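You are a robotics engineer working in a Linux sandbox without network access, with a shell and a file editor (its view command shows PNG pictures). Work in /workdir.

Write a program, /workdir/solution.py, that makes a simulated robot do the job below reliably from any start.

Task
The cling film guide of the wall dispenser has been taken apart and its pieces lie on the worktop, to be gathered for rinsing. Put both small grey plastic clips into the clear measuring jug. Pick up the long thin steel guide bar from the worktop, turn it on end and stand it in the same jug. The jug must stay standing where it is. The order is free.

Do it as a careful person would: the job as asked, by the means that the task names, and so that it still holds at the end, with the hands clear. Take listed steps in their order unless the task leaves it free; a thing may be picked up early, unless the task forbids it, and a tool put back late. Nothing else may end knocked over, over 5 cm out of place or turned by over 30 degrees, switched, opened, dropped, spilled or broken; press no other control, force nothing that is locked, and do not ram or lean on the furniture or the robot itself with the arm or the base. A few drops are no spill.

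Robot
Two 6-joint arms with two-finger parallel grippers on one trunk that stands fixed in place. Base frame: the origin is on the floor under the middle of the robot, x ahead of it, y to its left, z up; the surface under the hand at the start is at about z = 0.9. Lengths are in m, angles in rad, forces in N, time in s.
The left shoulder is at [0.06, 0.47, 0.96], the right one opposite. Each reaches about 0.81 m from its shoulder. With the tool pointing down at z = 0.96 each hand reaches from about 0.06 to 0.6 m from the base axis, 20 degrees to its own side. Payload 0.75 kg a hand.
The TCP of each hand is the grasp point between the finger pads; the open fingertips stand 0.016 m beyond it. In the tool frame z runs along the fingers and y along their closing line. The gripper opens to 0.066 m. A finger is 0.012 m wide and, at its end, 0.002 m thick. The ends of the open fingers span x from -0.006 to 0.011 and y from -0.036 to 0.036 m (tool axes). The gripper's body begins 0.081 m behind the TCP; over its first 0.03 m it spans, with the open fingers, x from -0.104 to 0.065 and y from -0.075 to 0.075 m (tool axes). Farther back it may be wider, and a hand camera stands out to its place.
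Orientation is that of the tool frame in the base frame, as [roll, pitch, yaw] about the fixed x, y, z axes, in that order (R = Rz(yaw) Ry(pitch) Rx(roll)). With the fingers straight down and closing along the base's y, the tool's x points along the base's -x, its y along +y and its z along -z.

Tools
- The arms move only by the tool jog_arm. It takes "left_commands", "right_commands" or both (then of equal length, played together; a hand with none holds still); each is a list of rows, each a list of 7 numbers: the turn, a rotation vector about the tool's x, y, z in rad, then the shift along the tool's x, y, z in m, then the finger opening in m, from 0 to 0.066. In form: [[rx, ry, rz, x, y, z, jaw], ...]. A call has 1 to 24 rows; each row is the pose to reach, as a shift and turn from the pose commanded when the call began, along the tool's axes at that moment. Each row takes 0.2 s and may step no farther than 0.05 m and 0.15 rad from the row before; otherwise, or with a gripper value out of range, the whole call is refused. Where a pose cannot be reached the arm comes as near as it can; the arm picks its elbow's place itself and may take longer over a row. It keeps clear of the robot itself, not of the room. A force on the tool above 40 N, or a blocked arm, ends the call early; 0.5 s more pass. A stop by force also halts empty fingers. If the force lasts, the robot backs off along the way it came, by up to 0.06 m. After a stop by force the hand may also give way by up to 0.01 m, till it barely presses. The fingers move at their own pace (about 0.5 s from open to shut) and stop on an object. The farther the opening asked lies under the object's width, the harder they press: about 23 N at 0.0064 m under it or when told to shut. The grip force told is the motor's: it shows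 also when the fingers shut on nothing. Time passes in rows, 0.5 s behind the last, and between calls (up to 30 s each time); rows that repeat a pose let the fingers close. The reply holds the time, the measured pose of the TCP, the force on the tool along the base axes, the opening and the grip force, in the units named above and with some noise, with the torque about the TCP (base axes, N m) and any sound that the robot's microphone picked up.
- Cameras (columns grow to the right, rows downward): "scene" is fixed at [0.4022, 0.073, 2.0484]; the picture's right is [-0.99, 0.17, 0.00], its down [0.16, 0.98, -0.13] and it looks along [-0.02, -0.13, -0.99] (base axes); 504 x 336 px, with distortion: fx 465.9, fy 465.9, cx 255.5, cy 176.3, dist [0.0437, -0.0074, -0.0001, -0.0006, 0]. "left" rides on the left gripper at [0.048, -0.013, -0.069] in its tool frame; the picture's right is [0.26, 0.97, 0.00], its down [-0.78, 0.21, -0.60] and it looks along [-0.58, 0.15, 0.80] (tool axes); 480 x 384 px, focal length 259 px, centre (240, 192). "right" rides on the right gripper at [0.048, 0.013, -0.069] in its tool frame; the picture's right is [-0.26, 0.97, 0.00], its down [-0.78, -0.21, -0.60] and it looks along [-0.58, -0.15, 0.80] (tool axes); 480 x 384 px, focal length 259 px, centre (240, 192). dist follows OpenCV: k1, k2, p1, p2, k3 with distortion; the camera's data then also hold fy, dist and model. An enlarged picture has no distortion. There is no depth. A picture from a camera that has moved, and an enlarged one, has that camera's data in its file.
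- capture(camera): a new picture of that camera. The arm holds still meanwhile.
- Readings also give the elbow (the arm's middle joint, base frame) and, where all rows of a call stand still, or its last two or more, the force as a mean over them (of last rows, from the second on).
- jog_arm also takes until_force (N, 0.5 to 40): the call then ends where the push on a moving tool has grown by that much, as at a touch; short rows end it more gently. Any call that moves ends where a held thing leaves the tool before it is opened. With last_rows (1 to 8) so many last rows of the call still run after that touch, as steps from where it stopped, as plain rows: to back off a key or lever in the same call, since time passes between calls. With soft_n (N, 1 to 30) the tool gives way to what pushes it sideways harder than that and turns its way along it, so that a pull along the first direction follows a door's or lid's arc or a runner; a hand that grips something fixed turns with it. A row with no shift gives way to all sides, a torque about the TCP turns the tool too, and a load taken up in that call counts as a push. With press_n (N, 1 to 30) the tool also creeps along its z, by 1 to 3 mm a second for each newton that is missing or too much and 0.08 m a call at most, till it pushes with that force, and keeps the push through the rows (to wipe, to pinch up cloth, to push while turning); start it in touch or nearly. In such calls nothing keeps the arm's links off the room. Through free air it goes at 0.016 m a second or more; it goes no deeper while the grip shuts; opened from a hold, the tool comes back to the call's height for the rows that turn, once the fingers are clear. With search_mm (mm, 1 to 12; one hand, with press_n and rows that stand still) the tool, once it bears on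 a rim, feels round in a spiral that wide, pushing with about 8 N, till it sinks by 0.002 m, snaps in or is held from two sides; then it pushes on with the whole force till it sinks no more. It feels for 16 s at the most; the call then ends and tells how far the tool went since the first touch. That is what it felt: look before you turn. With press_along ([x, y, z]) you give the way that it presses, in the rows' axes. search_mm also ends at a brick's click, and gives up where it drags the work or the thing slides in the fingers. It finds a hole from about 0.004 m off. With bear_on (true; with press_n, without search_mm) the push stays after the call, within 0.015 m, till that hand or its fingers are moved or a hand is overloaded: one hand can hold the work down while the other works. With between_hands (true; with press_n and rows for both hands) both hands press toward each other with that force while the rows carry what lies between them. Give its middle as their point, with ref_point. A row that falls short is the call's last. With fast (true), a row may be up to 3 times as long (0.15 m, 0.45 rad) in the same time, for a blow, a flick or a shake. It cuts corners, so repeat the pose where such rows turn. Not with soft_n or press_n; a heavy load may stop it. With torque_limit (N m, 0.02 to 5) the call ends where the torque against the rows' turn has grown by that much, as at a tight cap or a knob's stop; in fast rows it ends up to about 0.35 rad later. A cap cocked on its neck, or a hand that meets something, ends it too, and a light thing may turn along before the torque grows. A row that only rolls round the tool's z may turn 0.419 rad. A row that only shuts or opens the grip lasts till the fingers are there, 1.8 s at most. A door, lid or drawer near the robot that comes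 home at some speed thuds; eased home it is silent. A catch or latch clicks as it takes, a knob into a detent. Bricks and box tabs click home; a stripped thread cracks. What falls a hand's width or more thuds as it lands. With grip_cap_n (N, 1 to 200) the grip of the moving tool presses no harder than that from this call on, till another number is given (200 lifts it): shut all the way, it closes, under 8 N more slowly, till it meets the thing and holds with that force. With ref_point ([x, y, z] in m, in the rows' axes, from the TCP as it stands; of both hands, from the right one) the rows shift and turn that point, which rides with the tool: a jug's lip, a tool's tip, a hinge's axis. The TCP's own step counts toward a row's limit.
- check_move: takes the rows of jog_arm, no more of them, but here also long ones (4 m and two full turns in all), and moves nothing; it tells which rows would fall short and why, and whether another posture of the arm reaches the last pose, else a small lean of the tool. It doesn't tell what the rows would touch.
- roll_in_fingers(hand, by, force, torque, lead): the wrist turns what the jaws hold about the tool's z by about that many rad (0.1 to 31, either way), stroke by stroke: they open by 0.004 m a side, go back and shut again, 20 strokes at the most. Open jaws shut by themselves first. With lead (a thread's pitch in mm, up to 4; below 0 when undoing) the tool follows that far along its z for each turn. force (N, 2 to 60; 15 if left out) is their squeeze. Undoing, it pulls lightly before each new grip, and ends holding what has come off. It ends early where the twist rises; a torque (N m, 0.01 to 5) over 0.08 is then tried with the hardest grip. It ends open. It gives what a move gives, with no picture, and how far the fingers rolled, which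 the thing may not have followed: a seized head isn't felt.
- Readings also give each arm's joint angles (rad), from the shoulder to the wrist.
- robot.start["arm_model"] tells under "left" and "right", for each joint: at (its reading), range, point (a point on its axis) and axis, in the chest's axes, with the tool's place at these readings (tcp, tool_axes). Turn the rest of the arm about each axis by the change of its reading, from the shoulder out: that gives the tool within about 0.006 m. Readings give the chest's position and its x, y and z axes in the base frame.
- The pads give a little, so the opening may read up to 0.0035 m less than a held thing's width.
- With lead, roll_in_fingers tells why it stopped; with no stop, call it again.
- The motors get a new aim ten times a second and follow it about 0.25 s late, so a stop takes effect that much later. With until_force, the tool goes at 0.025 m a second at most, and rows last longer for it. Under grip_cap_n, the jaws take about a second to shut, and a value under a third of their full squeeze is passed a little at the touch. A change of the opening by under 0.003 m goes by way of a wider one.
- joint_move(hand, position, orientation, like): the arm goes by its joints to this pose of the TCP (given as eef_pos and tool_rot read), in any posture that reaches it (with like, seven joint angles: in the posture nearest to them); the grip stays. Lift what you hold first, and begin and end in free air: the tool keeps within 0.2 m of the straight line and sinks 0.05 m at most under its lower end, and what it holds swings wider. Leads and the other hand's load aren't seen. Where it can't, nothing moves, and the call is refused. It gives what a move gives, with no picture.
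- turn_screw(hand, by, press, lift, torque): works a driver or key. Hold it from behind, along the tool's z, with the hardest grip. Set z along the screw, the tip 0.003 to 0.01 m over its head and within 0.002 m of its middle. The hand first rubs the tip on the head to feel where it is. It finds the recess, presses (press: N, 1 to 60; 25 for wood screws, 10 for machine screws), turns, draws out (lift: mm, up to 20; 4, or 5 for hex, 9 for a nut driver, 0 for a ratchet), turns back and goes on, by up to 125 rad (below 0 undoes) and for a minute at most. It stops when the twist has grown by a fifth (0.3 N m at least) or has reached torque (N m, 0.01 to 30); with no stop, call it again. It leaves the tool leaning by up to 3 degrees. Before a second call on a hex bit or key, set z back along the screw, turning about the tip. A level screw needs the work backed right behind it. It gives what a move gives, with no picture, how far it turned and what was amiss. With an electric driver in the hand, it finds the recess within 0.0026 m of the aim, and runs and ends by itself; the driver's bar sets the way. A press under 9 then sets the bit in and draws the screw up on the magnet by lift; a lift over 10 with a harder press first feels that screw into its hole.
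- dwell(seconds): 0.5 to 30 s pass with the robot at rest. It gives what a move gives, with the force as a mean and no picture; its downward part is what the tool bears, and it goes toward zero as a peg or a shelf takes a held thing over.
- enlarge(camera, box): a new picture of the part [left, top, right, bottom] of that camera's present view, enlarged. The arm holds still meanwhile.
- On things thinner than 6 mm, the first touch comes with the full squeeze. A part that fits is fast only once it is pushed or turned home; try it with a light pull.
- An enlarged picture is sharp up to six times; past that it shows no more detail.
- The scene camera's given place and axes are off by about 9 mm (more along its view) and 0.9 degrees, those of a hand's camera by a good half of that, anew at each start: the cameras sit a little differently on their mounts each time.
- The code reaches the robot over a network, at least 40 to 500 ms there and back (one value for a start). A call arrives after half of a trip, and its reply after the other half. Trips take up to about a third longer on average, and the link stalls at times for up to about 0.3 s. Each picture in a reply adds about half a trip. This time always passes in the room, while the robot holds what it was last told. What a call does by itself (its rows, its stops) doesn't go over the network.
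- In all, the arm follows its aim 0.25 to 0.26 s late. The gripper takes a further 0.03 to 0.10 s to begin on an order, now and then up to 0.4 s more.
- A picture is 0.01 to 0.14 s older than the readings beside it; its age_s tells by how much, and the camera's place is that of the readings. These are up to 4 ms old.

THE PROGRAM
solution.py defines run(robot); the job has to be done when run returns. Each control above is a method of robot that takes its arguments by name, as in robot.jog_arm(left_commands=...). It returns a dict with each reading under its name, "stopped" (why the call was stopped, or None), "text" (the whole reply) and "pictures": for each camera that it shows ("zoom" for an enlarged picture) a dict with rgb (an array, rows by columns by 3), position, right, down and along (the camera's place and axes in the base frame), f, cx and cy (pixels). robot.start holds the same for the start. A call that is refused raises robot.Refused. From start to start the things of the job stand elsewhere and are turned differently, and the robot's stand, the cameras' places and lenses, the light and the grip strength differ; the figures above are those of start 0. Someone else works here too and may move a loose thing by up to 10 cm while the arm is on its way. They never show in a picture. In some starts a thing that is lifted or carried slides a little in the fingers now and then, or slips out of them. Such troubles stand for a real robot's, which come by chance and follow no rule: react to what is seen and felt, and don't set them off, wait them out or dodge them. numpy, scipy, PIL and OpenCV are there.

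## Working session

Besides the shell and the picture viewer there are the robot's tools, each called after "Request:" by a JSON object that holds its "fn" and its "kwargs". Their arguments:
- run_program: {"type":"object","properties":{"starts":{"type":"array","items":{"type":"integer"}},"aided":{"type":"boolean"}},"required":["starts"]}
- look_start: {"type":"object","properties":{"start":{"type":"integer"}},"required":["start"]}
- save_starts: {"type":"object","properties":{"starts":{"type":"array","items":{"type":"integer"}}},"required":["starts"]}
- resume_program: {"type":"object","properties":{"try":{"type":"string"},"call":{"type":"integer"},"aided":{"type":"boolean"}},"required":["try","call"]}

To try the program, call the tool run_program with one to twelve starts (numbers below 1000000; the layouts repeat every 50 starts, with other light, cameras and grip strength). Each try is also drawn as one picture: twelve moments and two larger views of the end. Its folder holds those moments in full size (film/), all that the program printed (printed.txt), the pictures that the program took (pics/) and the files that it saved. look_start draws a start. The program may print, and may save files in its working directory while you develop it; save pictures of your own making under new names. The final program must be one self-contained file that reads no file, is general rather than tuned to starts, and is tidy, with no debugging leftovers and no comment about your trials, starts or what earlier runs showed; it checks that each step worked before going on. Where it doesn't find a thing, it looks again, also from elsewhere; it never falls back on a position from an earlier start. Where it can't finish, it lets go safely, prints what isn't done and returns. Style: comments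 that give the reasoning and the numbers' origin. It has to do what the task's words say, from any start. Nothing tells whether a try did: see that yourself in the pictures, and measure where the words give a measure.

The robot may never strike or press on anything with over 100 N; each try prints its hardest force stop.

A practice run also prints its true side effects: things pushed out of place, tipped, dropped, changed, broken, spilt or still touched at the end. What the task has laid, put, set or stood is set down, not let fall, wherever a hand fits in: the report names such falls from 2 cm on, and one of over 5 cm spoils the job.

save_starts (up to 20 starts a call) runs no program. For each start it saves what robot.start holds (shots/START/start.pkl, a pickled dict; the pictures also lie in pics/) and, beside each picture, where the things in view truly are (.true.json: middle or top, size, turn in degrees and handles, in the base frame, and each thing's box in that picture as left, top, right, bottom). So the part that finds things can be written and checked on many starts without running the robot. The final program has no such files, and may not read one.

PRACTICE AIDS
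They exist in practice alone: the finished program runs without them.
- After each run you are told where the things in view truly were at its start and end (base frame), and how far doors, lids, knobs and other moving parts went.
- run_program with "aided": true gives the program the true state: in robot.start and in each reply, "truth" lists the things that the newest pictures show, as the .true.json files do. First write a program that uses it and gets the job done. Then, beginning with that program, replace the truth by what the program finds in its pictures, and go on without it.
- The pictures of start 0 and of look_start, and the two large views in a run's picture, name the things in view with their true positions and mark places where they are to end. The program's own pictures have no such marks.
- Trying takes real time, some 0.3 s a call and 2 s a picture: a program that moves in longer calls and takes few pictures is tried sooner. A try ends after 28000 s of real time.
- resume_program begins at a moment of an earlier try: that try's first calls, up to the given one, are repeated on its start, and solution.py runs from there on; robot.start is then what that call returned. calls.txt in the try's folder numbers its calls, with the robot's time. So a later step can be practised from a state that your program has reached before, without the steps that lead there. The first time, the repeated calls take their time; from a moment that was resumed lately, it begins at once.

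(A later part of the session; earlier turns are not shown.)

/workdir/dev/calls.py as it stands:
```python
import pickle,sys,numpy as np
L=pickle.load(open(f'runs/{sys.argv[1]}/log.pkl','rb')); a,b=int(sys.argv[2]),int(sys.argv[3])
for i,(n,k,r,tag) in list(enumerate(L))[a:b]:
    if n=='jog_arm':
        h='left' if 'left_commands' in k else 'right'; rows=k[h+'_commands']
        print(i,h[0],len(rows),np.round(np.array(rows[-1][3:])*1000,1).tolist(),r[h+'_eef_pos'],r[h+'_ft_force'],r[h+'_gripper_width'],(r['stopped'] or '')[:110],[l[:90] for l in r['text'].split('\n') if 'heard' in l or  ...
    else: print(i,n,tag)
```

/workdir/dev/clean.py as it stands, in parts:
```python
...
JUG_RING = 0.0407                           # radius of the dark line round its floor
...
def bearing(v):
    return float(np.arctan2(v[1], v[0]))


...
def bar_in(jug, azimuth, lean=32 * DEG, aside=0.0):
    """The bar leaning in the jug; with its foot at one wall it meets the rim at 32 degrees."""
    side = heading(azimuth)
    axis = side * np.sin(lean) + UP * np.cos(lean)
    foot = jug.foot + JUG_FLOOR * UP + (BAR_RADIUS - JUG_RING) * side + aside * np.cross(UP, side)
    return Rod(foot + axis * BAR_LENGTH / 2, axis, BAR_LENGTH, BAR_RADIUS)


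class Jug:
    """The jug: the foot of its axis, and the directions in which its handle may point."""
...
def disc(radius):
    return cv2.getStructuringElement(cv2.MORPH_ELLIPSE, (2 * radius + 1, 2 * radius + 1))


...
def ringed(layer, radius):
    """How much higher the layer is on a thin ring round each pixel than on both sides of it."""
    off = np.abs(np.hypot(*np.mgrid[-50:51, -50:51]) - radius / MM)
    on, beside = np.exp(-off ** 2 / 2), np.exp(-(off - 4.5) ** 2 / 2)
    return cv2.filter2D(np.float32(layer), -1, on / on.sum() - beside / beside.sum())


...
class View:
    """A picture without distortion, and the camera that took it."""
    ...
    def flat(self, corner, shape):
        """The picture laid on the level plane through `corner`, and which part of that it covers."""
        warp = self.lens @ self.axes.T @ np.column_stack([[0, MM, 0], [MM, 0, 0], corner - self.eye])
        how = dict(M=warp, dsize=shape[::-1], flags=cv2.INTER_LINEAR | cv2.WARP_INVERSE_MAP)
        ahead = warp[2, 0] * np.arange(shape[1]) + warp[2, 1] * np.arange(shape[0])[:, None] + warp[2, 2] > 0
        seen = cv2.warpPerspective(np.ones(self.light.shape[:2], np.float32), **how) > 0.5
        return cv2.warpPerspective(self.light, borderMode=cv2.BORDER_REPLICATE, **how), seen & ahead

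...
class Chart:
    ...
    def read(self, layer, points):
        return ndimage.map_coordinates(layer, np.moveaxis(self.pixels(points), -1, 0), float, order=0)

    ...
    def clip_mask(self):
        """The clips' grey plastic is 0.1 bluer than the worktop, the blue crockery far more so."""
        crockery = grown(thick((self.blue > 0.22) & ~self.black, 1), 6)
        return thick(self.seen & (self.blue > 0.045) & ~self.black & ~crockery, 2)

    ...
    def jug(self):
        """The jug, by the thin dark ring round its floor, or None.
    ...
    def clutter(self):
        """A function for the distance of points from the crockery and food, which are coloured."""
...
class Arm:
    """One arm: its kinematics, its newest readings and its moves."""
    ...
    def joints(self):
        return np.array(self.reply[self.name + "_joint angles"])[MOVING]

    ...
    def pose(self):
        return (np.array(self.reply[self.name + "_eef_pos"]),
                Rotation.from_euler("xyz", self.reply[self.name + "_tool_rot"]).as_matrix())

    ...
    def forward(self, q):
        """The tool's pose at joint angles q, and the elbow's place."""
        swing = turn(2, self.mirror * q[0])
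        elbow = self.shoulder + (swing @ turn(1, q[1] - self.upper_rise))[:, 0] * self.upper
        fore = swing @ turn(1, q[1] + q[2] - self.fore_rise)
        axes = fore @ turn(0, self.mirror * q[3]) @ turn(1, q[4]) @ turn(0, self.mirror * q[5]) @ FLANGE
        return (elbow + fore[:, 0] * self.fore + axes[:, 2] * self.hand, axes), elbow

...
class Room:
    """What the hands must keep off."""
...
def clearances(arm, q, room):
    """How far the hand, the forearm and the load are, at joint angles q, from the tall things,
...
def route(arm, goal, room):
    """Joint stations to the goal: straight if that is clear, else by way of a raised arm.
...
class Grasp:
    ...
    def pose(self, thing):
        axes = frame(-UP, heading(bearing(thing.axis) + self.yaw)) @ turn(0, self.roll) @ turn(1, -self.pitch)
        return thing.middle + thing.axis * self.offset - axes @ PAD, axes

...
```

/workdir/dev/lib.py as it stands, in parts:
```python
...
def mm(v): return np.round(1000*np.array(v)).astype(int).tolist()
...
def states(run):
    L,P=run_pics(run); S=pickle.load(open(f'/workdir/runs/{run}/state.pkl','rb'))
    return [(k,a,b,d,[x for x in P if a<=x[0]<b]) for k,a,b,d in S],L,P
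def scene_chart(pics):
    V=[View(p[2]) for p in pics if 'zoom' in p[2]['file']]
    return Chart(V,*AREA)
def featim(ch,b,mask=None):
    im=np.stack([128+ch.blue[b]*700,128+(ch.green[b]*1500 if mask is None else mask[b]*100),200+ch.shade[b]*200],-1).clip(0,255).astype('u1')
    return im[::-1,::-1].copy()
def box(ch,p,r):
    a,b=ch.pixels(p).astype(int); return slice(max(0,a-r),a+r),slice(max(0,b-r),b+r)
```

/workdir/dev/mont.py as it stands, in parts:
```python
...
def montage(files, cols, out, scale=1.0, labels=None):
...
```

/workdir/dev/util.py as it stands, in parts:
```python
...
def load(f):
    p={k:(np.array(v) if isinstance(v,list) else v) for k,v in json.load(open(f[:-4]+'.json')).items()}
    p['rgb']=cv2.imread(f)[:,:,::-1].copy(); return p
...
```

Request:
{"fn": "run_program", "kwargs": {"starts": [10,15,17,18,19,20,21,22,23,24], "aided": true}}

```text
start 10: the program ran to its end; ended at 264 s after 175 calls; force stops 0; side effects: none; picture: runs/015_start10/film.png
truly, at the start (base frame, m): film clip middle [0.315, 0.147, 0.907], turned 12.0 degrees; measuring jug middle [0.573, -0.105, 0.972], turned 78.0 degrees; film clip middle [0.446, -0.135, 0.907], turned 139.0 degrees; guide bar middle [0.374, -0.06, 0.907], turned -81.0 degrees; lid middle [0.59, 0.45, 0.959], turned -84.0 degrees; food box middle [0.59, 0.45, 0.93], turned -84.0 degrees; cherry tomato middle [0.594, -0.341, 0.922], turned -10.0 degrees; cherry tomato middle [0.61, -0.368, 0.922], turned -90.0 degrees; cereal bowl middle [0.61, -0.35, 0.934], turned -90.0 degrees; tomato middle [0.63, -0.56, 0.931], turned -90.0 degrees; film clip's sprung half middle [0.317, 0.138, 0.908], turned to -6.0 degrees (shut -6.0, open 28.0); side plate middle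 [0.62, -0.57, 0.91], turned -70.0 degrees; bread roll middle [0.59, 0.27, 0.923]; cherry tomato middle [0.626, -0.341, 0.922], turned -50.0 degrees; film clip's sprung half middle [0.453, -0.128, 0.908], turned to -6.0 degrees (shut -6.0, open 28.0)
truly, at the end (base frame, m): film clip middle [0.56, -0.096, 0.908], turned -144.0 degrees; measuring jug middle [0.571, -0.105, 0.972], turned 79.0 degrees; film clip middle [0.554, -0.123, 0.91], turned 128.0 degrees; guide bar middle [0.513, -0.132, 1.058], turned -168.0 degrees; cherry tomato middle [0.594, -0.341, 0.922], turned -10.0 degrees; cherry tomato middle [0.61, -0.368, 0.922], turned -90.0 degrees; cereal bowl middle [0.61, -0.35, 0.934], turned -90.0 degrees; tomato middle [0.63, -0.56, 0.931], turned -90.0 degrees; side plate middle [0.62, -0.57, 0.91], turned -70.0 degrees; cherry tomato middle [0.626, -0.341, 0.922], turned -50.0 degrees; bread roll middle [0.59, 0.27, 0.923]
truly, parts that move: film clip's sprung half turns from -6 (shut) to 28 (open) degrees: -6 at the start, -6 to -6 on the way, -6 at the end; film clip's sprung half turns from -6 (shut) to 28 (open) degrees: -6 at the start, -6 to -6 on the way, -6 at the end; film clip's sprung half turns from -6 (shut) to 28 (open) degrees: -6.1 at the start, -6.1 to -6.1 on the way, -6.1 at the end; film clip's sprung half turns from -6 (shut) to 28 (open) degrees: -6.1 at the start, -6.1 to -6.1 on the way, -6.1 at the end; film clip's sprung half turns from -6 (shut) to 28 (open) degrees: -6.1 at the start, -6.1 to -6.1 on the way, -6.1 at the end; film clip's sprung half turns from -6 (shut) to 28 (open) degrees: -6.1 at the start, -6.1 to -6.1 on the way, -6.1 at the end; film clip's sprung half turns from -6 (shut) to 28 (open) degrees: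 -6.1 at the start, -6.1 to -6.1 on the way, -6.1 at the end; film clip's sprung half turns from -6 (shut) to 28 (open) degrees: -6.1 at the start, -6.1 to -6.1 on the way, -6.1 at the end
done: both clips and the bar are in the jug

start 15: the program ran to its end; ended at 214 s after 155 calls; force stops 0; side effects: none; picture: runs/015_start15/film.png
truly, at the start (base frame, m): film clip middle [0.32, -0.055, 0.907], turned -98.0 degrees; measuring jug middle [0.557, -0.105, 0.972], turned 6.0 degrees; film clip middle [0.262, -0.081, 0.907], turned 122.0 degrees; guide bar middle [0.388, -0.007, 0.907], turned -88.0 degrees; lid middle [0.59, 0.45, 0.959], turned -84.0 degrees; food box middle [0.59, 0.45, 0.93], turned -84.0 degrees; cherry tomato middle [0.594, -0.341, 0.922], turned -10.0 degrees; cherry tomato middle [0.61, -0.368, 0.922], turned -90.0 degrees; cereal bowl middle [0.61, -0.35, 0.934], turned -90.0 degrees; tomato middle [0.63, -0.56, 0.931], turned -90.0 degrees; side plate middle [0.62, -0.57, 0.91], turned -70.0 degrees; cherry tomato middle [0.626, -0.341, 0.922], turned -50.0 degrees; bread roll middle [0.59, 0.27, 0.923]
truly, at the end (base frame, m): measuring jug middle [0.553, -0.103, 0.972], turned 10.0 degrees; film clip middle [0.555, -0.084, 0.912], turned 101.0 degrees; guide bar middle [0.476, -0.117, 1.053], turned -169.0 degrees; lid middle [0.59, 0.45, 0.959], turned -84.0 degrees; food box middle [0.59, 0.45, 0.93], turned -84.0 degrees; cherry tomato middle [0.594, -0.341, 0.922], turned -10.0 degrees; cherry tomato middle [0.61, -0.368, 0.922], turned -90.0 degrees; cereal bowl middle [0.61, -0.35, 0.934], turned -90.0 degrees; tomato middle [0.63, -0.56, 0.931], turned -90.0 degrees; bread roll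 middle [0.59, 0.27, 0.923]; side plate middle [0.62, -0.57, 0.91], turned -70.0 degrees; cherry tomato middle [0.626, -0.341, 0.922], turned -50.0 degrees
truly, parts that move: film clip's sprung half turns from -6 (shut) to 28 (open) degrees: -6 at the start, -6.1 to -6 on the way, -6 at the end; film clip's sprung half turns from -6 (shut) to 28 (open) degrees: -6 at the start, -6 to -6 on the way, -6 at the end; film clip's sprung half turns from -6 (shut) to 28 (open) degrees: -6 at the start, -6 to -6 on the way, -6 at the end; film clip's sprung half turns from -6 (shut) to 28 (open) degrees: -6.1 at the start, -6.1 to -6.1 on the way, -6.1 at the end; film clip's sprung half turns from -6 (shut) to 28 (open) degrees: -6.1 at the start, -6.1 to -6.1 on the way, -6.1 at the end; film clip's sprung half turns from -6 (shut) to 28 (open) degrees: -6.1 at the start, -6.1 to -6.1 on the way, -6.1 at the end; film clip's sprung half turns from -6 (shut) to 28 (open) degrees: -6.1 at the start, -6.1 to -6.1 on the way, -6.1 at the end; film clip's sprung half turns from -6 (shut) to 28 (open) degrees: -6.1 at the start, -6.1 to -6.1 on the way, -6.1 at the end
setback: the hand and the scene camera disagree about a clip's place
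done: both clips and the bar are in the jug

start 17: the program ran to its end; ended at 306 s after 185 calls; force stops 0; side effects: none; picture: runs/015_start17/film.png
truly, at the start (base frame, m): film clip middle [0.26, 0.203, 0.907], turned 152.0 degrees; measuring jug middle [0.561, 0.184, 0.972], turned 107.0 degrees; film clip middle [0.319, -0.07, 0.907], turned -104.0 degrees; guide bar middle [0.349, 0.219, 0.907], turned 91.0 degrees; film clip's sprung half middle [0.264, 0.211, 0.908], turned to -6.0 degrees (shut -6.0, open 28.0); tomato middle [0.63, -0.36, 0.931], turned -90.0 degrees; side plate middle [0.62, -0.37, 0.91], turned -70.0 degrees; mug middle [0.685, -0.52, 0.947], turned 10.0 degrees; kitchen scale middle [0.61, -0.68, 0.909], turned -93.0 degrees
truly, at the end (base frame, m): film clip middle [0.582, 0.144, 0.912], turned -149.0 degrees; measuring jug middle [0.561, 0.184, 0.972], turned 107.0 degrees; film clip middle [0.542, 0.142, 0.911], turned 123.0 degrees; guide bar middle [0.509, 0.18, 1.059], turned 175.0 degrees; tomato middle [0.63, -0.36, 0.931], turned -90.0 degrees; side plate middle [0.62, -0.37, 0.91], turned -70.0 degrees; mug middle [0.685, -0.52, 0.947], turned 10.0 degrees; film clip's sprung half middle [0.55, 0.147, 0.912], turned to -6.0 degrees (shut -6.0, open 28.0)
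truly, parts that move: film clip's sprung half turns from -6 (shut) to 28 (open) degrees: -6 at the start, -6 to -6 on the way, -6 at the end; film clip's sprung half turns from -6 (shut) to 28 (open) degrees: -6 at the start, -6 to -6 on the way, -6 at the end; film clip's sprung half turns from -6 (shut) to 28 (open) degrees: -6 at the start, -6 to -6 on the way, -6 at the end; top right kitchen unit drawer slides from 0 (shut) to 575 (open) mm: 0 at the start, 0 to 0 on the way, 0 at the end; film clip's sprung half turns from -6 (shut) to 28 (open) degrees: -6 at the start, -6 to -6 on the way, -6 at the end; second right kitchen unit drawer slides from 0 (shut) to 575 (open) mm: 0 at the start, 0 to 0 on the way, 0 at the end; film clip's sprung half turns from -6 (shut) to 28 (open) degrees: -6 at the start, -6 to -6 on the way, -6 at the end; film clip's sprung half turns from -6 (shut) to 28 (open) degrees: -6.1 at the start, -6.1 to -6.1 on the way, -6.1 at the end
setback: the left hand does not find the thing where it lay
setback: the hand and the scene camera disagree about a clip's place
setback: no clear way for the left arm
done: both clips and the bar are in the jug

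start 18: the program ran to its end; ended at 187 s after 174 calls; force stops 0; side effects: none; picture: runs/015_start18/film.png
truly, at the start (base frame, m): film clip middle [0.272, -0.041, 0.907], turned -152.0 degrees; measuring jug middle [0.516, -0.032, 0.972], turned -105.0 degrees; film clip middle [0.262, 0.06, 0.907], turned 87.0 degrees; guide bar middle [0.365, -0.019, 0.907], turned 81.0 degrees; lid middle [0.59, 0.5, 0.959], turned -84.0 degrees; food box middle [0.59, 0.5, 0.93], turned -84.0 degrees; bread roll middle [0.59, 0.32, 0.923]; tomato middle [0.63, -0.51, 0.931], turned -90.0 degrees; side plate middle [0.62, -0.52, 0.91], turned -70.0 degrees; cherry tomato middle [0.594, -0.291, 0.922], turned -10.0 degrees; cherry tomato middle [0.61, -0.318, 0.922], turned -90.0 degrees; cereal bowl middle [0.61, -0.3, 0.934], turned -90.0 degrees; cherry tomato middle [0.626, -0.291, 0.922], turned -50.0 degrees; top left kitchen unit drawer middle [0.521, 0.495, 0.777], slid to 0.0 (shut 0.0, open 0.575)
truly, at the end (base frame, m): film clip middle [0.542, -0.051, 0.912], turned 33.0 degrees; measuring jug middle [0.517, -0.032, 0.972], turned -105.0 degrees; film clip middle [0.528, -0.041, 0.912], turned 33.0 degrees; guide bar middle [0.47, -0.043, 1.058], turned 26.0 degrees; lid middle [0.59, 0.5, 0.959], turned -84.0 degrees; food box middle [0.59, 0.5, 0.93], turned -84.0 degrees; tomato middle [0.63, -0.51, 0.931], turned -90.0 degrees; bread roll middle [0.59, 0.32, 0.923]; side plate middle [0.62, -0.52, 0.91], turned -70.0 degrees; cherry tomato middle [0.594, -0.291, 0.922], turned -10.0 degrees; cherry tomato middle [0.61, -0.318, 0.922], turned -90.0 degrees; cereal bowl middle [0.61, -0.3, 0.934], turned -90.0 degrees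; top left kitchen unit drawer middle [0.521, 0.495, 0.777], slid to 0.0 (shut 0.0, open 0.575); cherry tomato middle [0.626, -0.291, 0.922], turned -50.0 degrees
truly, parts that move: top left kitchen unit drawer slides from 0 (shut) to 575 (open) mm: 0 at the start, 0 to 0 on the way, 0 at the end; film clip's sprung half turns from -6 (shut) to 28 (open) degrees: -6 at the start, -6 to -6 on the way, -6 at the end; film clip's sprung half turns from -6 (shut) to 28 (open) degrees: -6 at the start, -6 to -6 on the way, -6 at the end; top right kitchen unit drawer slides from 0 (shut) to 575 (open) mm: 0 at the start, 0 to 0 on the way, 0 at the end; second right kitchen unit drawer slides from 0 (shut) to 575 (open) mm: 0 at the start, 0 to 0 on the way, 0 at the end; film clip's sprung half turns from -6 (shut) to 28 (open) degrees: -6.1 at the start, -6.1 to -6.1 on the way, -6.1 at the end; film clip's sprung half turns from -6 (shut) to 28 (open) degrees: -6.1 at the start, -6.1 to -6.1 on the way, -6.1 at the end; film clip's sprung half turns from -6 (shut) to 28 (open) degrees: -6.1 at the start, -6.1 to -6.1 on the way, -6.1 at the end
done: both clips and the bar are in the jug

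start 19: the program ran to its end; ended at 213 s after 165 calls; force stops 0; side effects: none; picture: runs/015_start19/film.png
truly, at the start (base frame, m): film clip middle [0.39, 0.138, 0.907], turned -62.0 degrees; measuring jug middle [0.556, -0.001, 0.972], turned -172.0 degrees; film clip middle [0.298, -0.012, 0.907], turned -107.0 degrees; guide bar middle [0.383, -0.073, 0.907], turned 100.0 degrees; lid middle [0.59, 0.45, 0.959], turned -84.0 degrees; food box middle [0.59, 0.45, 0.93], turned -84.0 degrees; cherry tomato middle [0.594, -0.341, 0.922], turned -10.0 degrees; cherry tomato middle [0.61, -0.368, 0.922], turned -90.0 degrees; cereal bowl middle [0.61, -0.35, 0.934], turned -90.0 degrees; tomato middle [0.63, -0.56, 0.931], turned -90.0 degrees; side plate middle [0.62, -0.57, 0.91], turned -70.0 degrees; cherry tomato middle [0.626, -0.341, 0.922], turned -50.0 degrees; bread roll middle [0.59, 0.27, 0.923]; film clip's sprung half middle [0.382, 0.134, 0.908], turned to -6.0 degrees (shut -6.0, open 28.0)
truly, at the end (base frame, m): film clip middle [0.608, -0.002, 0.919], turned 19.0 degrees; measuring jug middle [0.557, -0.001, 0.972], turned -172.0 degrees; guide bar middle [0.518, -0.02, 1.058], turned 23.0 degrees; lid middle [0.59, 0.45, 0.959], turned -84.0 degrees; food box middle [0.59, 0.45, 0.93], turned -84.0 degrees; cherry tomato middle [0.594, -0.341, 0.922], turned -10.0 degrees; cherry tomato middle [0.61, -0.368, 0.922], turned -90.0 degrees; cereal bowl middle [0.61, -0.35, 0.934], turned -90.0 degrees; tomato middle [0.63, -0.56, 0.931], turned -90.0 degrees; side plate middle [0.62, -0.57, 0.91], turned -70.0 degrees; cherry tomato middle [0.626, -0.341, 0.922], turned -50.0 degrees; bread roll middle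 [0.59, 0.27, 0.923]
truly, parts that move: film clip's sprung half turns from -6 (shut) to 28 (open) degrees: -6 at the start, -6 to -6 on the way, -6 at the end; film clip's sprung half turns from -6 (shut) to 28 (open) degrees: -6 at the start, -6 to -6 on the way, -6 at the end; film clip's sprung half turns from -6 (shut) to 28 (open) degrees: -6 at the start, -6 to -6 on the way, -6 at the end; film clip's sprung half turns from -6 (shut) to 28 (open) degrees: -6.1 at the start, -6.1 to -6.1 on the way, -6.1 at the end; film clip's sprung half turns from -6 (shut) to 28 (open) degrees: -6.1 at the start, -6.1 to -6.1 on the way, -6.1 at the end; film clip's sprung half turns from -6 (shut) to 28 (open) degrees: -6.1 at the start, -6.1 to -6.1 on the way, -6.1 at the end; film clip's sprung half turns from -6 (shut) to 28 (open) degrees: -6.1 at the start, -6.1 to -6.1 on the way, -6.1 at the end; film clip's sprung half turns from -6 (shut) to 28 (open) degrees: -6.1 at the start, -6.1 to -6.1 on the way, -6.1 at the end
setback: the left hand does not find the thing where it lay
done: both clips and the bar are in the jug

start 20: the program ran to its end; ended at 214 s after 146 calls; force stops 0; side effects: none; picture: runs/015_start20/film.png
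truly, at the start (base frame, m): film clip middle [0.316, -0.014, 0.907], turned -132.0 degrees; measuring jug middle [0.513, 0.04, 0.972], turned 96.0 degrees; film clip middle [0.352, 0.018, 0.907], turned -103.0 degrees; guide bar middle [0.41, 0.01, 0.907], turned -90.0 degrees; lid middle [0.64, 0.5, 0.959], turned -84.0 degrees; food box middle [0.64, 0.5, 0.93], turned -84.0 degrees; bread roll middle [0.64, 0.32, 0.923]; tomato middle [0.68, -0.51, 0.931], turned -90.0 degrees
truly, at the end (base frame, m): film clip middle [0.503, 0.049, 0.912], turned -100.0 degrees; measuring jug middle [0.511, 0.04, 0.972], turned 95.0 degrees; film clip middle [0.531, 0.007, 0.908], turned -124.0 degrees; guide bar middle [0.457, 0.013, 1.059], turned -162.0 degrees; lid middle [0.64, 0.5, 0.959], turned -84.0 degrees; food box middle [0.64, 0.5, 0.93], turned -84.0 degrees; bread roll middle [0.64, 0.32, 0.923]; tomato middle [0.68, -0.51, 0.931], turned -90.0 degrees
truly, parts that move: film clip's sprung half turns from -6 (shut) to 28 (open) degrees: -6 at the start, -6.1 to -6 on the way, -6.1 at the end; film clip's sprung half turns from -6 (shut) to 28 (open) degrees: -6 at the start, -6 to -6 on the way, -6 at the end; film clip's sprung half turns from -6 (shut) to 28 (open) degrees: -6.1 at the start, -6.1 to -6.1 on the way, -6.1 at the end; film clip's sprung half turns from -6 (shut) to 28 (open) degrees: -6.1 at the start, -6.1 to -6.1 on the way, -6.1 at the end; film clip's sprung half turns from -6 (shut) to 28 (open) degrees: -6.1 at the start, -6.1 to -6.1 on the way, -6.1 at the end; film clip's sprung half turns from -6 (shut) to 28 (open) degrees: -6.1 at the start, -6.1 to -6.1 on the way, -6.1 at the end; film clip's sprung half turns from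 -6 (shut) to 28 (open) degrees: -6.1 at the start, -6.1 to -6.1 on the way, -6.1 at the end; film clip's sprung half turns from -6 (shut) to 28 (open) degrees: -6.1 at the start, -6.1 to -6.1 on the way, -6.1 at the end
done: both clips and the bar are in the jug

start 21: the program ran to its end; ended at 190 s after 145 calls; force stops 0; side effects: none; picture: runs/015_start21/film.png
truly, at the start (base frame, m): film clip middle [0.31, -0.012, 0.907], turned -54.0 degrees; measuring jug middle [0.583, -0.002, 0.972], turned -172.0 degrees; film clip middle [0.392, -0.265, 0.907], turned -164.0 degrees; guide bar middle [0.415, -0.002, 0.907], turned 106.0 degrees; film clip's sprung half middle [0.39, -0.256, 0.908], turned to -6.0 degrees (shut -6.0, open 28.0); lid middle [0.64, 0.45, 0.959], turned -84.0 degrees; food box middle [0.64, 0.45, 0.93], turned -84.0 degrees; cherry tomato middle [0.644, -0.341, 0.922], turned -10.0 degrees; cherry tomato middle [0.66, -0.368, 0.922], turned -90.0 degrees; cereal bowl middle [0.66, -0.35, 0.934], turned -90.0 degrees
truly, at the end (base frame, m): film clip middle [0.595, 0.04, 0.919], turned -29.0 degrees; measuring jug middle [0.583, -0.002, 0.972], turned -171.0 degrees; film clip middle [0.614, -0.029, 0.91], turned 60.0 degrees; guide bar middle [0.555, 0.038, 1.059], turned 147.0 degrees; lid middle [0.64, 0.45, 0.959], turned -84.0 degrees; food box middle [0.64, 0.45, 0.93], turned -84.0 degrees; cherry tomato middle [0.644, -0.341, 0.922], turned -10.0 degrees; cherry tomato middle [0.66, -0.368, 0.922], turned -90.0 degrees; cereal bowl middle [0.66, -0.35, 0.934], turned -90.0 degrees; tomato middle [0.68, -0.56, 0.931], turned -90.0 degrees
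truly, parts that move: film clip's sprung half turns from -6 (shut) to 28 (open) degrees: -6 at the start, -6 to -6 on the way, -6 at the end; film clip's sprung half turns from -6 (shut) to 28 (open) degrees: -6 at the start, -6 to -6 on the way, -6 at the end; film clip's sprung half turns from -6 (shut) to 28 (open) degrees: -6 at the start, -6.1 to -6 on the way, -6.1 at the end; top right kitchen unit drawer slides from 0 (shut) to 575 (open) mm: 0 at the start, 0 to 0 on the way, 0 at the end; film clip's sprung half turns from -6 (shut) to 28 (open) degrees: -6.1 at the start, -6.1 to -6.1 on the way, -6.1 at the end; film clip's sprung half turns from -6 (shut) to 28 (open) degrees: -6.1 at the start, -6.1 to -6.1 on the way, -6.1 at the end; film clip's sprung half turns from -6 (shut) to 28 (open) degrees: -6.1 at the start, -6.1 to -6.1 on the way, -6.1 at the end; film clip's sprung half turns from -6 (shut) to 28 (open) degrees: -6.1 at the start, -6.1 to -6.1 on the way, -6.1 at the end
not done: 1 of the 2 clips seen in the jug

start 22: the program ran to its end; ended at 232 s after 198 calls; force stops 0; side effects: none; picture: runs/015_start22/film.png
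truly, at the start (base frame, m): film clip middle [0.31, 0.109, 0.907], turned -149.0 degrees; measuring jug middle [0.551, 0.06, 0.972], turned -133.0 degrees; film clip middle [0.367, -0.181, 0.907], turned 8.0 degrees; guide bar middle [0.41, -0.04, 0.907], turned -90.0 degrees; film clip's sprung half middle [0.368, -0.19, 0.908], turned to -6.0 degrees (shut -6.0, open 28.0); lid middle [0.64, 0.45, 0.959], turned -84.0 degrees; food box middle [0.64, 0.45, 0.93], turned -84.0 degrees; film clip's sprung half middle [0.305, 0.117, 0.908], turned to -6.0 degrees (shut -6.0, open 28.0); cherry tomato middle [0.644, -0.341, 0.922], turned -10.0 degrees; cherry tomato middle [0.66, -0.368, 0.922], turned -90.0 degrees; cereal bowl middle [0.66, -0.35, 0.934], turned -90.0 degrees
truly, at the end (base frame, m): film clip middle [0.538, 0.09, 0.91], turned -152.0 degrees; measuring jug middle [0.551, 0.06, 0.972], turned -133.0 degrees; film clip middle [0.541, 0.056, 0.912], turned 135.0 degrees; guide bar middle [0.507, 0.09, 1.058], turned -18.0 degrees; lid middle [0.64, 0.45, 0.959], turned -84.0 degrees; food box middle [0.64, 0.45, 0.93], turned -84.0 degrees; cherry tomato middle [0.644, -0.341, 0.922], turned -10.0 degrees; cherry tomato middle [0.66, -0.368, 0.922], turned -90.0 degrees; cereal bowl middle [0.66, -0.35, 0.934], turned -90.0 degrees
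truly, parts that move: film clip's sprung half turns from -6 (shut) to 28 (open) degrees: -6 at the start, -6 to -6 on the way, -6 at the end; film clip's sprung half turns from -6 (shut) to 28 (open) degrees: -6 at the start, -6 to -6 on the way, -6 at the end; top right kitchen unit drawer slides from 0 (shut) to 575 (open) mm: 0 at the start, 0 to 0 on the way, 0 at the end; film clip's sprung half turns from -6 (shut) to 28 (open) degrees: -6 at the start, -6 to -6 on the way, -6 at the end; film clip's sprung half turns from -6 (shut) to 28 (open) degrees: -6 at the start, -6 to -6 on the way, -6 at the end; top left kitchen unit drawer slides from 0 (shut) to 575 (open) mm: 0 at the start, 0 to 0 on the way, 0 at the end; second left kitchen unit drawer slides from 0 (shut) to 575 (open) mm: 0 at the start, 0 to 0 on the way, 0 at the end; film clip's sprung half turns from -6 (shut) to 28 (open) degrees: -6.1 at the start, -6.1 to -6.1 on the way, -6.1 at the end
setback: the left hand does not find the thing where it lay
done: both clips and the bar are in the jug

start 23: the program ran to its end; ended at 204 s after 171 calls; force stops 0; side effects: none; picture: runs/015_start23/film.png
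truly, at the start (base frame, m): film clip middle [0.253, 0.203, 0.907], turned -3.0 degrees; measuring jug middle [0.492, 0.096, 0.972], turned -126.0 degrees; film clip middle [0.309, -0.06, 0.907], turned -58.0 degrees; guide bar middle [0.372, 0.049, 0.907], turned -90.0 degrees; lid middle [0.59, 0.5, 0.959], turned -84.0 degrees; food box middle [0.59, 0.5, 0.93], turned -84.0 degrees; film clip's sprung half middle [0.253, 0.194, 0.908], turned to -6.0 degrees (shut -6.0, open 28.0); bread roll middle [0.59, 0.32, 0.923]; tomato middle [0.63, -0.51, 0.931], turned -90.0 degrees; side plate middle [0.62, -0.52, 0.91], turned -70.0 degrees; cherry tomato middle [0.594, -0.291, 0.922], turned -10.0 degrees; cherry tomato middle [0.61, -0.318, 0.922], turned -90.0 degrees; cereal bowl middle [0.61, -0.3, 0.934], turned -90.0 degrees; cherry tomato middle [0.626, -0.291, 0.922], turned -50.0 degrees
truly, at the end (base frame, m): film clip middle [0.5, 0.139, 0.91], turned 112.0 degrees; measuring jug middle [0.492, 0.096, 0.972], turned -125.0 degrees; film clip middle [0.511, 0.088, 0.91], turned -116.0 degrees; guide bar middle [0.469, 0.06, 1.059], turned -131.0 degrees; tomato middle [0.63, -0.51, 0.931], turned -90.0 degrees; side plate middle [0.62, -0.52, 0.91], turned -70.0 degrees; cherry tomato middle [0.594, -0.291, 0.922], turned -10.0 degrees; cherry tomato middle [0.61, -0.318, 0.922], turned -90.0 degrees; cereal bowl middle [0.61, -0.3, 0.934], turned -90.0 degrees; cherry tomato middle [0.626, -0.291, 0.922], turned -50.0 degrees
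truly, parts that move: film clip's sprung half turns from -6 (shut) to 28 (open) degrees: -6 at the start, -6 to -6 on the way, -6 at the end; film clip's sprung half turns from -6 (shut) to 28 (open) degrees: -6 at the start, -6 to -6 on the way, -6 at the end; film clip's sprung half turns from -6 (shut) to 28 (open) degrees: -6 at the start, -6 to -6 on the way, -6 at the end; film clip's sprung half turns from -6 (shut) to 28 (open) degrees: -6 at the start, -6.1 to -6 on the way, -6.1 at the end; top left kitchen unit drawer slides from 0 (shut) to 575 (open) mm: 0 at the start, 0 to 0 on the way, 0 at the end; film clip's sprung half turns from -6 (shut) to 28 (open) degrees: -6.1 at the start, -6.1 to -6.1 on the way, -6.1 at the end; film clip's sprung half turns from -6 (shut) to 28 (open) degrees: -6.1 at the start, -6.1 to -6.1 on the way, -6.1 at the end; film clip's sprung half turns from -6 (shut) to 28 (open) degrees: -6.1 at the start, -6.1 to -6.1 on the way, -6.1 at the end
setback: the left hand does not find the thing where it lay
done: both clips and the bar are in the jug

start 24: the program ran to its end; ended at 1454 s after 1030 calls; force stops 0; side effects: none; picture: runs/015_start24/film.png
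truly, at the start (base frame, m): film clip middle [0.259, 0.093, 0.907], turned -82.0 degrees; measuring jug middle [0.543, -0.067, 0.972], turned 23.0 degrees; film clip middle [0.265, -0.238, 0.907], turned 46.0 degrees; guide bar middle [0.367, 0.017, 0.907], turned -91.0 degrees; lid middle [0.59, 0.45, 0.959], turned -84.0 degrees; food box middle [0.59, 0.45, 0.93], turned -84.0 degrees; cherry tomato middle [0.594, -0.341, 0.922], turned -10.0 degrees; cherry tomato middle [0.61, -0.368, 0.922], turned -90.0 degrees; cereal bowl middle [0.61, -0.35, 0.934], turned -90.0 degrees; tomato middle [0.63, -0.56, 0.931], turned -90.0 degrees; side plate middle [0.62, -0.57, 0.91], turned -70.0 degrees; cherry tomato middle [0.626, -0.341, 0.922], turned -50.0 degrees; bread roll middle [0.59, 0.27, 0.923]; top left kitchen unit drawer middle [0.521, 0.445, 0.777], slid to 0.0 (shut 0.0, open 0.575)
truly, at the end (base frame, m): film clip middle [0.333, -0.273, 0.907], turned -176.0 degrees; measuring jug middle [0.543, -0.067, 0.972], turned 23.0 degrees; film clip middle [0.331, -0.204, 0.907], turned 4.0 degrees; guide bar middle [0.329, 0.041, 0.907], turned -92.0 degrees; film clip's sprung half middle [0.333, -0.264, 0.908], turned to -6.0 degrees (shut -6.0, open 28.0); lid middle [0.59, 0.45, 0.959], turned -84.0 degrees; food box middle [0.59, 0.45, 0.93], turned -84.0 degrees; cherry tomato middle [0.594, -0.341, 0.922], turned -10.0 degrees; cherry tomato middle [0.61, -0.368, 0.922], turned -90.0 degrees; cereal bowl middle [0.61, -0.35, 0.934], turned -90.0 degrees; tomato middle [0.63, -0.56, 0.931], turned -90.0 degrees; side plate middle [0.62, -0.57, 0.91], turned -70.0 degrees; cherry tomato middle [0.626, -0.341, 0.922], turned -50.0 degrees; bread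 roll middle [0.59, 0.27, 0.923]; top left kitchen unit drawer middle [0.521, 0.445, 0.777], slid to 0.0 (shut 0.0, open 0.575); lunch box catch middle [0.703, 0.483, 0.944], turned to 0.0 degrees (shut 0.0, open 90.0)
truly, parts that move: top left kitchen unit drawer slides from 0 (shut) to 575 (open) mm: 0 at the start, 0 to 0 on the way, 0 at the end; film clip's sprung half turns from -6 (shut) to 28 (open) degrees: -6 at the start, -6.1 to -6 on the way, -6 at the end; film clip's sprung half turns from -6 (shut) to 28 (open) degrees: -6 at the start, -6 to -6 on the way, -6 at the end; film clip's sprung half turns from -6 (shut) to 28 (open) degrees: -6 at the start, -6 to -6 on the way, -6 at the end; lunch box catch turns from 0 (shut) to 90 (open) degrees: 0 at the start, 0 to 0 on the way, 0 at the end; top right kitchen unit drawer slides from 0 (shut) to 575 (open) mm: 0 at the start, 0 to 0 on the way, 0 at the end; second right kitchen unit drawer slides from 0 (shut) to 575 (open) mm: 0 at the start, 0 to 0 on the way, 0 at the end; film clip's sprung half turns from -6 (shut) to 28 (open) degrees: -6.1 at the start, -6.1 to -6.1 on the way, -6.1 at the end
setback: the jug is no longer where it stood
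setback: the jug is no longer where it stood
setback: the jug is no longer where it stood
setback: the jug is no longer where it stood
setback: the jug is no longer where it stood
setback: the jug is no longer where it stood
setback: the jug is no longer where it stood
setback: the jug is no longer where it stood
setback: the jug is no longer where it stood
setback: the jug is no longer where it stood
setback: the jug is no longer where it stood
setback: the jug is no longer where it stood
setback: the jug is no longer where it stood
setback: the jug is no longer where it stood
setback: the jug is no longer where it stood
setback: the jug is no longer where it stood
setback: the jug is no longer where it stood
setback: the jug is no longer where it stood
setback: the jug is no longer where it stood
not done: 0 of the 2 clips seen in the jug; the bar is not seen standing in the jug
```

```bash
cd /workdir; for s in 10 15 17 18 19 20 21 22 23; do echo "== $s"; cut -c1-150 runs/015_start$s/notes.txt | grep "AT FLOOR\|foot seen\|SETB\|STOP\|MOVED\|LAY\|SEARCH"; grep SURVEY runs/015_start$s/notes.txt | tail -1 | cut -c1-40;  done; head -32 runs/015_start24/notes.txt | cut -c1-170
```

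```text
== 10
 64 LAY_DOWN
150   foot seen off [3, -3] true off [-1, -9, -8]
161   AT FLOOR foot(side,lat,z) [-19, 7, 5] rim r 25 lean 17
176 SURVEY jug [567, -117] [-2, 1] bar N
== 15
 15 take SETBACK the hand and the scene camera disagree about a clip's place
133   foot seen off [4, -9] true off [6, -9, 1]
143   AT FLOOR foot(side,lat,z) [-21, 8, 34] rim r 15 lean 17
156 SURVEY jug [544, -105] [5, 0] bar No
== 17
 16 sight SETBACK the left hand does not find the thing where it lay
 16 take SETBACK the left hand does not find the thing where it lay
 32 take SETBACK the hand and the scene camera disagree about a clip's place
160   foot seen off [9, 7] true off [8, 3, 2]
170   AT FLOOR foot(side,lat,z) [-23, -4, 20] rim r 18 lean 18
186 SURVEY jug [564, 165] [-1, -6] bar N
== 18
143   foot seen off [2, 1] true off [3, -1, -1]
160   AT FLOOR foot(side,lat,z) [-13, 3, 4] rim r 33 lean 18
175 SURVEY jug [518, -27] [-2, -8] bar N
== 19
 53 sight SETBACK the left hand does not find the thing where it lay
 53 take SETBACK the left hand does not find the thing where it lay
136   foot seen off [22, -2] true off [19, -2, 6]
139   foot seen off [0, 1] true off [-3, 1, 7]
153   AT FLOOR foot(side,lat,z) [-13, 2, 4] rim r 27 lean 16
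166 SURVEY jug [581, -4] [10, -5] bar No
== 20
116   foot seen off [-5, 13] true off [-4, 15, 28]
119   foot seen off [1, 1] true off [3, 4, 29]
134   AT FLOOR foot(side,lat,z) [-19, -15, 11] rim r 36 lean 21
147 SURVEY jug [509, 34] [-3, 8] bar Non
== 21
 88 SEARCH
115   foot seen off [10, 9] true off [8, 15, -15]
119   foot seen off [1, -3] true off [0, 5, -15]
130   AT FLOOR foot(side,lat,z) [-9, -18, 3] rim r 41 lean 18
143 SEARCH
143 SURVEY jug [595, 16] [-2, 16] bar No
== 22
 17 sight SETBACK the left hand does not find the thing where it lay
 17 take SETBACK the left hand does not find the thing where it lay
113   foot seen off [23, 4] true off [22, 9, 0]
119   foot seen off [-2, 1] true off [-3, 5, 1]
135   AT FLOOR foot(side,lat,z) [-17, -6, 3] rim r 20 lean 14
199 SURVEY jug [566, 75] [5, 5] bar None
== 23
 13 sight SETBACK the left hand does not find the thing where it lay
 13 take SETBACK the left hand does not find the thing where it lay
138   foot seen off [9, -11] true off [13, -14, -14]
144   foot seen off [1, 0] true off [5, -3, -14]
158   AT FLOOR foot(side,lat,z) [-15, 14, 3] rim r 34 lean 18
172 SURVEY jug [499, 102] [-1, -6] bar N
 11 SEARCH
 23 SURVEY jug [529, -77] [-2, -5] bar [373, 16] [6, -1] clips [[262, 89], [275, -235]] true [[255, 92, 907], [268, -241, 907]] shift [0, 0] in 0 standing False
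 23 TAKE clip right [275, -235] [180.   0.   0.] 0.0 0.038 cost 0.0
 25   sight shift [-11, -3] off(tool) [8, 4] h 105 ang 6
 27   sight shift [4, -3] off(tool) [-2, -3] h 30 ang 0
 31   touch True over lowest 17
 32   sight shift [1, 0] off(tool) [-2, -4] h 2 ang 0
 36   width 0.0154
 36 PUT_IN_JUG
 38 jug_moved SETBACK the jug is no longer where it stood
 38 put_in_jug SETBACK the jug is no longer where it stood
 38 RECOVER
 38 LAY_DOWN
 44   touch True over lowest 22
 59 SEARCH
 71 SURVEY jug [530, -76] [-1, -4] bar [367, 10] [0, -7] clips [[256, 85], [332, -208]] true [[255, 92, 907], [332, -208, 907]] shift [-6, -4] in 0 standing False
 71 TAKE clip right [332, -208] [180.   0.   0.] 0.0 0.038 cost 0.1
 73   sight shift [-2, 0] off(tool) [-3, 2] h 105 ang 3
 75   sight shift [3, -1] off(tool) [-3, -3] h 30 ang 1
 79   touch True over lowest 17
 80   sight shift [1, -1] off(tool) [-3, -4] h 3 ang 0
 84   width 0.0154
 84 PUT_IN_JUG
 86 jug_moved SETBACK the jug is no longer where it stood
 86 put_in_jug SETBACK the jug is no longer where it stood
 86 RECOVER
 86 LAY_DOWN
 93   touch True over lowest 23
108 SEARCH
120 SURVEY jug [531, -75] [0, -3] bar [367, 12] [0, -5] clips [[256, 85], [330, -208]] true [[255, 92, 907], [330, -208, 907]] shift [-6, -4] in 0 standing False
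120 TAKE clip right [256, 85] [180.  12.  10.] 0.0 0.038 cost 1.4
122   sight shift [-4, 7] off(tool) [-28, -14] h 95 ang 1
```

```bash
cd /workdir && cat > dev/v23.py <<'E'
exec(open('dev/lib.py').read())
ims=[]
for spec in sys.argv[1:]:
    run,idx,x,y=spec.split(':'); S,L,P=states(run); sv=[s for s in S if s[0]=='survey'][int(idx)]
    ch=scene_chart(sv[4]); p=np.array([float(x),float(y),0.9]); bx=box(ch,p,100); V=[View(q[2]) for q in sv[4] if 'zoom' in q[2]['file']]
    line=np.minimum(cv2.morphologyEx(ch.shade,cv2.MORPH_BLACKHAT,disc(3)),0.15)*ch.open; sc=ringed(line,JUG_RING)
    print(run,'score here %.3f'%sc[bx].max(),'best anywhere %.3f'%sc.max(),'eye',ch.eye.round(2),len(V),ch.jug() is not None)
    raw=np.zeros(ch.seen.shape+(3,),'f4')
    for v in V:
        part,seen=v.flat(ch.corner,ch.seen.shape); raw[seen]=part[seen]
    raw=(np.exp(raw[bx])-6).clip(0,255).astype('u1')[::-1,::-1,::-1]
    ims+=[raw.copy(),featim(ch,bx,ch.clip_mask()),cv2.cvtColor((line[bx]*1600).clip(0,255).astype('u1')[::-1,::-1],cv2.COLOR_GRAY2BGR)]
montage(ims,3,'dev/m.png',2)
E
python dev/v23.py 015_start24:0:0.53:-0.075 015_start21:2:0.595:0.016
```

```text
015_start24 score here 0.058 best anywhere 0.058 eye [ 0.01 -0.04  1.98] 10 False
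015_start21 score here 0.110 best anywhere 0.110 eye [0.68 0.02 2.  ] 7 True
```

View /workdir/dev/m.png

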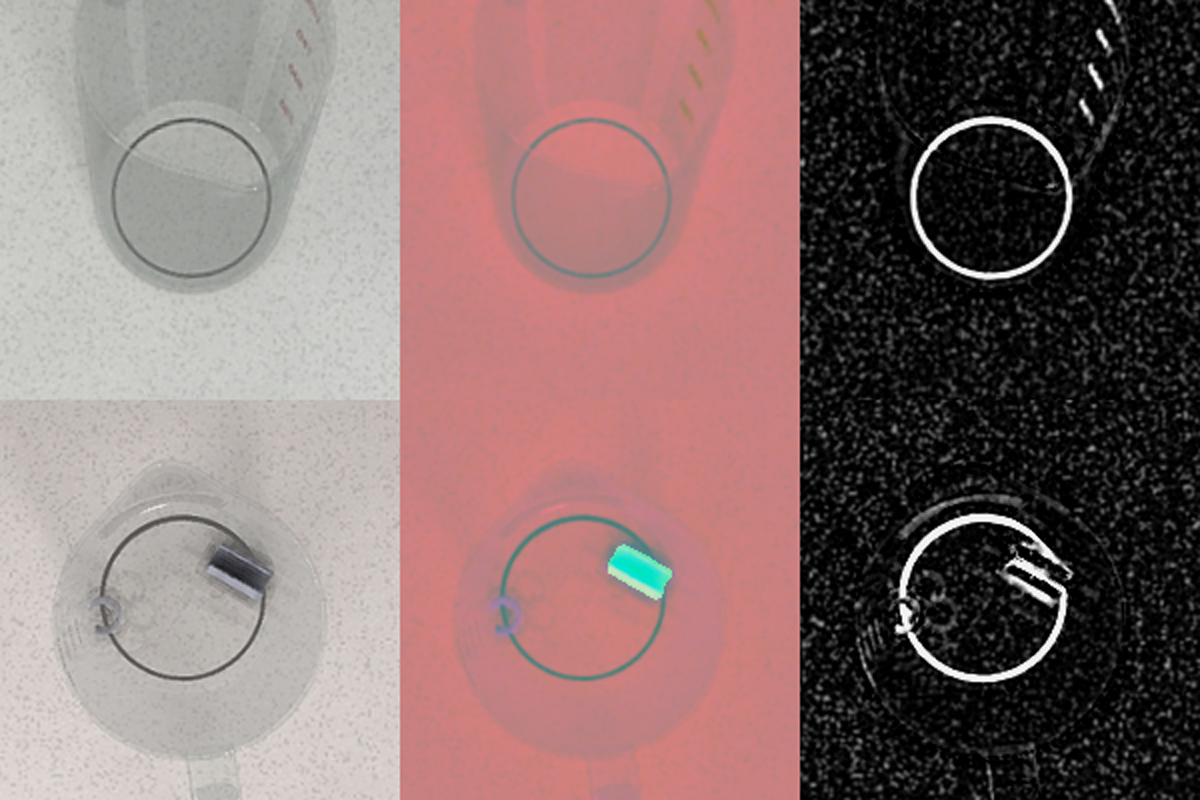

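```bash
cd /workdir && cut -c1-190 runs/015_start17/notes.txt | grep -v "sight shift\|touch True\|width"; echo;  cut -c1-190 runs/015_start22/notes.txt | grep -v "sight shift\|touch True\|width"
```

```text
  9 SURVEY jug [567, 142] [2, -29] bar [357, 186] [8, -32] clips [[320, -98], [265, 175]] true [[262, 206, 907], [315, -69, 907]] shift [0, 0] in 0 standing False
  9 TAKE clip left [265, 175] [0. 0. 0.] 0.0 0.038 cost 0.1
 16 sight SETBACK the left hand does not find the thing where it lay
 16 take SETBACK the left hand does not find the thing where it lay
 16 RECOVER
 27 SURVEY jug [567, 142] [2, -29] bar [357, 186] [8, -32] clips [[320, -98], [279, 259]] true [[275, 292, 907], [315, -69, 907]] shift [0, 0] in 0 standing False
 27 TAKE clip left [279, 259] [0. 0. 0.] 0.0 0.038 cost 0.1
 32 take SETBACK the hand and the scene camera disagree about a clip's place
 32 RECOVER
 52 SURVEY jug [564, 165] [-1, -6] bar [353, 208] [4, -11] clips [[276, 282], [316, -75]] true [[275, 292, 907], [315, -69, 907]] shift [-4, 23] in 0 standing False
 52 TAKE clip left [276, 282] [0. 0. 0.] 0.0 0.038 cost 0.1
 67 PUT_IN_JUG
 79   ! heard: thud
 82   ! left hand out of reach, approached as far as the arm can: row 12 (row 12: joint 5 at its end (1 is a
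 92 SURVEY jug [564, 165] [-1, -6] bar [353, 208] [4, -11] clips [[316, -75]] true [[579, 150, 912], [315, -69, 907]] shift [-4, 23] in 1 standing False
 92 TAKE clip left [316, -75] [  0.  12. -10.] 0.0 0.038 cost 1.4
106 PUT_IN_JUG
121   ! left hand out of reach, approached as far as the arm can: row 12 (row 12: joint 5 at its end (1 is a
131 SURVEY jug [564, 164] [-1, -7] bar [353, 212] [4, -7] clips [] true [[580, 146, 912], [586, 177, 908]] shift [-4, 23] in 2 standing False
131 TAKE bar left [353, 212] [ 0. 25.  0.] 0.03 0.038 cost 0.1
150 STAND_IN_JUG
160   foot seen off [9, 7] true off [8, 3, 2]
170   AT FLOOR foot(side,lat,z) [-23, -4, 20] rim r 18 lean 18
173 RECOVER
186 SURVEY jug [564, 165] [-1, -6] bar None None clips [] true [[580, 147, 912], [545, 144, 911]] shift [-4, 23] in 2 standing True

 10 SURVEY jug [570, 90] [9, 20] bar [419, -22] [9, 18] clips [[377, -169], [314, 130]] true [[308, 112, 907], [368, -185, 907]] shift [0, 0] in 0 standing False
 10 TAKE clip left [314, 130] [180.   0.   0.] 0.0 0.038 cost 0.2
 17 sight SETBACK the left hand does not find the thing where it lay
 17 take SETBACK the left hand does not find the thing where it lay
 17 RECOVER
 29 SURVEY jug [570, 90] [9, 20] bar [419, -22] [9, 18] clips [[377, -169], [342, 209]] true [[337, 191, 907], [368, -185, 907]] shift [0, 0] in 0 standing False
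 29 TAKE clip left [342, 209] [0. 0. 0.] 0.0 0.038 cost 0.0
 45 PUT_IN_JUG
 81 SURVEY jug [566, 75] [5, 5] bar [415, -36] [5, 4] clips [[373, -184]] true [[540, 87, 910], [368, -185, 907]] shift [-3, -15] in 1 standing False
 81 TAKE bar left [415, -36] [  0.  25. -15.] 0.03 0.038 cost 2.3
100 STAND_IN_JUG
113   foot seen off [23, 4] true off [22, 9, 0]
119   foot seen off [-2, 1] true off [-3, 5, 1]
135   AT FLOOR foot(side,lat,z) [-17, -6, 3] rim r 20 lean 14
150 SURVEY jug [566, 75] [5, 5] bar None None clips [[373, -184]] true [[540, 87, 910], [368, -185, 907]] shift [-3, -15] in 1 standing True
150 TAKE clip right [373, -184] [180.   0.   0.] 0.0 0.038 cost 0.1
164 PUT_IN_JUG
199 SURVEY jug [566, 75] [5, 5] bar None None clips [] true [[536, 93, 910], [544, 59, 912]] shift [-3, -15] in 2 standing True
```

```bash
cd /workdir && python dev/calls.py 015_start17 168 180 | cut -c1-150; cat > dev/p5.py <<'E'
exec(open('dev/lib.py').read())
class R: pass
run,i=sys.argv[1],int(sys.argv[2])
S,L,P=states(run); r=R(); r.start=pickle.load(open('shots/%s/start.pkl'%run.split('start')[1],'rb'))
sv=[s for s in S if s[0]=='survey' and s[1]<i][-1]; ch=scene_chart(sv[4]); room=Room(); room.clutter=ch.clutter(); room.eye=ch.eye
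room.jug=Jug([s for s in S if s[0]=='jug'][-1][3]['foot'],ch.jug().handles)
arm=Arm(r,sys.argv[3]); arm.reply=L[i][2]; arm.jaw=0.045
room.standing=bar_in(room.jug,bearing(arm.pose[0]-room.jug.foot))
print(arm.joints.round(2),arm.home.round(2),np.round(clearances(arm,arm.joints,room),3),arm.range.round(2).tolist())
for t in np.linspace(0,1,9):
    q=arm.joints+t*(arm.home-arm.joints); print(mm(arm.forward(q)[0][0]),np.round(clearances(arm,q,room),3))
try: print(np.round(route(arm,arm.home,room),2))
except Setback as e: print(e)
E
python dev/p5.py 015_start17 172 left
```

```text
168 l 8 [0.0, 0.0, 0.0, 0.0] [0.5037, 0.1737, 1.1156] [1.6, 0.4, 7.8] 0.0128  
169 enlarge stand_in_jug
170 l 3 [0.0, 0.0, 0.0, 18.0] [0.5036, 0.1733, 1.1162] [0.2, 0.1, 1.6] 0.018  
171 l 3 [0.0, 0.0, 0.0, 45.0] [0.5033, 0.1737, 1.1156] [0.6, -0.6, 0.3] 0.0448  
172 l 15 [9.9, 0.3, -131.3, 45.0] [0.3804, 0.1947, 1.131] [7.6, -10.1, 0.4] 0.0448  
173 l 12 [9.9, 0.1, -131.6, 45.0] [0.2514, 0.2197, 1.1638] [2.7, -9.2, 0.8] 0.0448  
174 l 24 [39.7, -79.4, 18.7, 45.0] [0.2893, 0.298, 1.2014] [-5.9, 7.2, -11.6] 0.0448  
175 l 6 [-1.3, 12.0, -33.4, 45.0] [0.2869, 0.2989, 1.2373] [-8.1, 6.0, -15.7] 0.0448  
176 l 3 [0.0, 0.0, 0.0, 66.0] [0.2879, 0.2985, 1.2373] [-2.9, 1.2, -1.5] 0.0659  
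177 enlarge survey
178 enlarge survey
179 enlarge survey
[ 1.08 -0.24  2.16 -1.66  0.88 -1.24] [ 0.63 -0.05  1.02  0.    2.18  0.63] [0.016 0.135 1.    0.317] [[-3.05, 3.05], [-1.82, 1.22], [0.03, 3.11], [-3.05, 3.05], [-1.83, 2.2], [-3.05, 3.05]]
[382, 192, 1173] [0.016 0.135 1.    0.317]
[404, 233, 1194] [-0.004  0.164  1.     0.296]
[412, 270, 1203] [0.018 0.204 1.    0.284]
[407, 296, 1204] [0.026 0.23  1.    0.286]
[393, 310, 1204] [0.027 0.235 1.    0.3  ]
[372, 314, 1208] [0.049 0.24  1.    0.304]
[346, 310, 1218] [0.078 0.254 1.    0.303]
[318, 305, 1236] [0.097 0.276 1.    0.314]
[288, 302, 1259] [0.123 0.289 1.    0.334]
no clear way for the left arm
```

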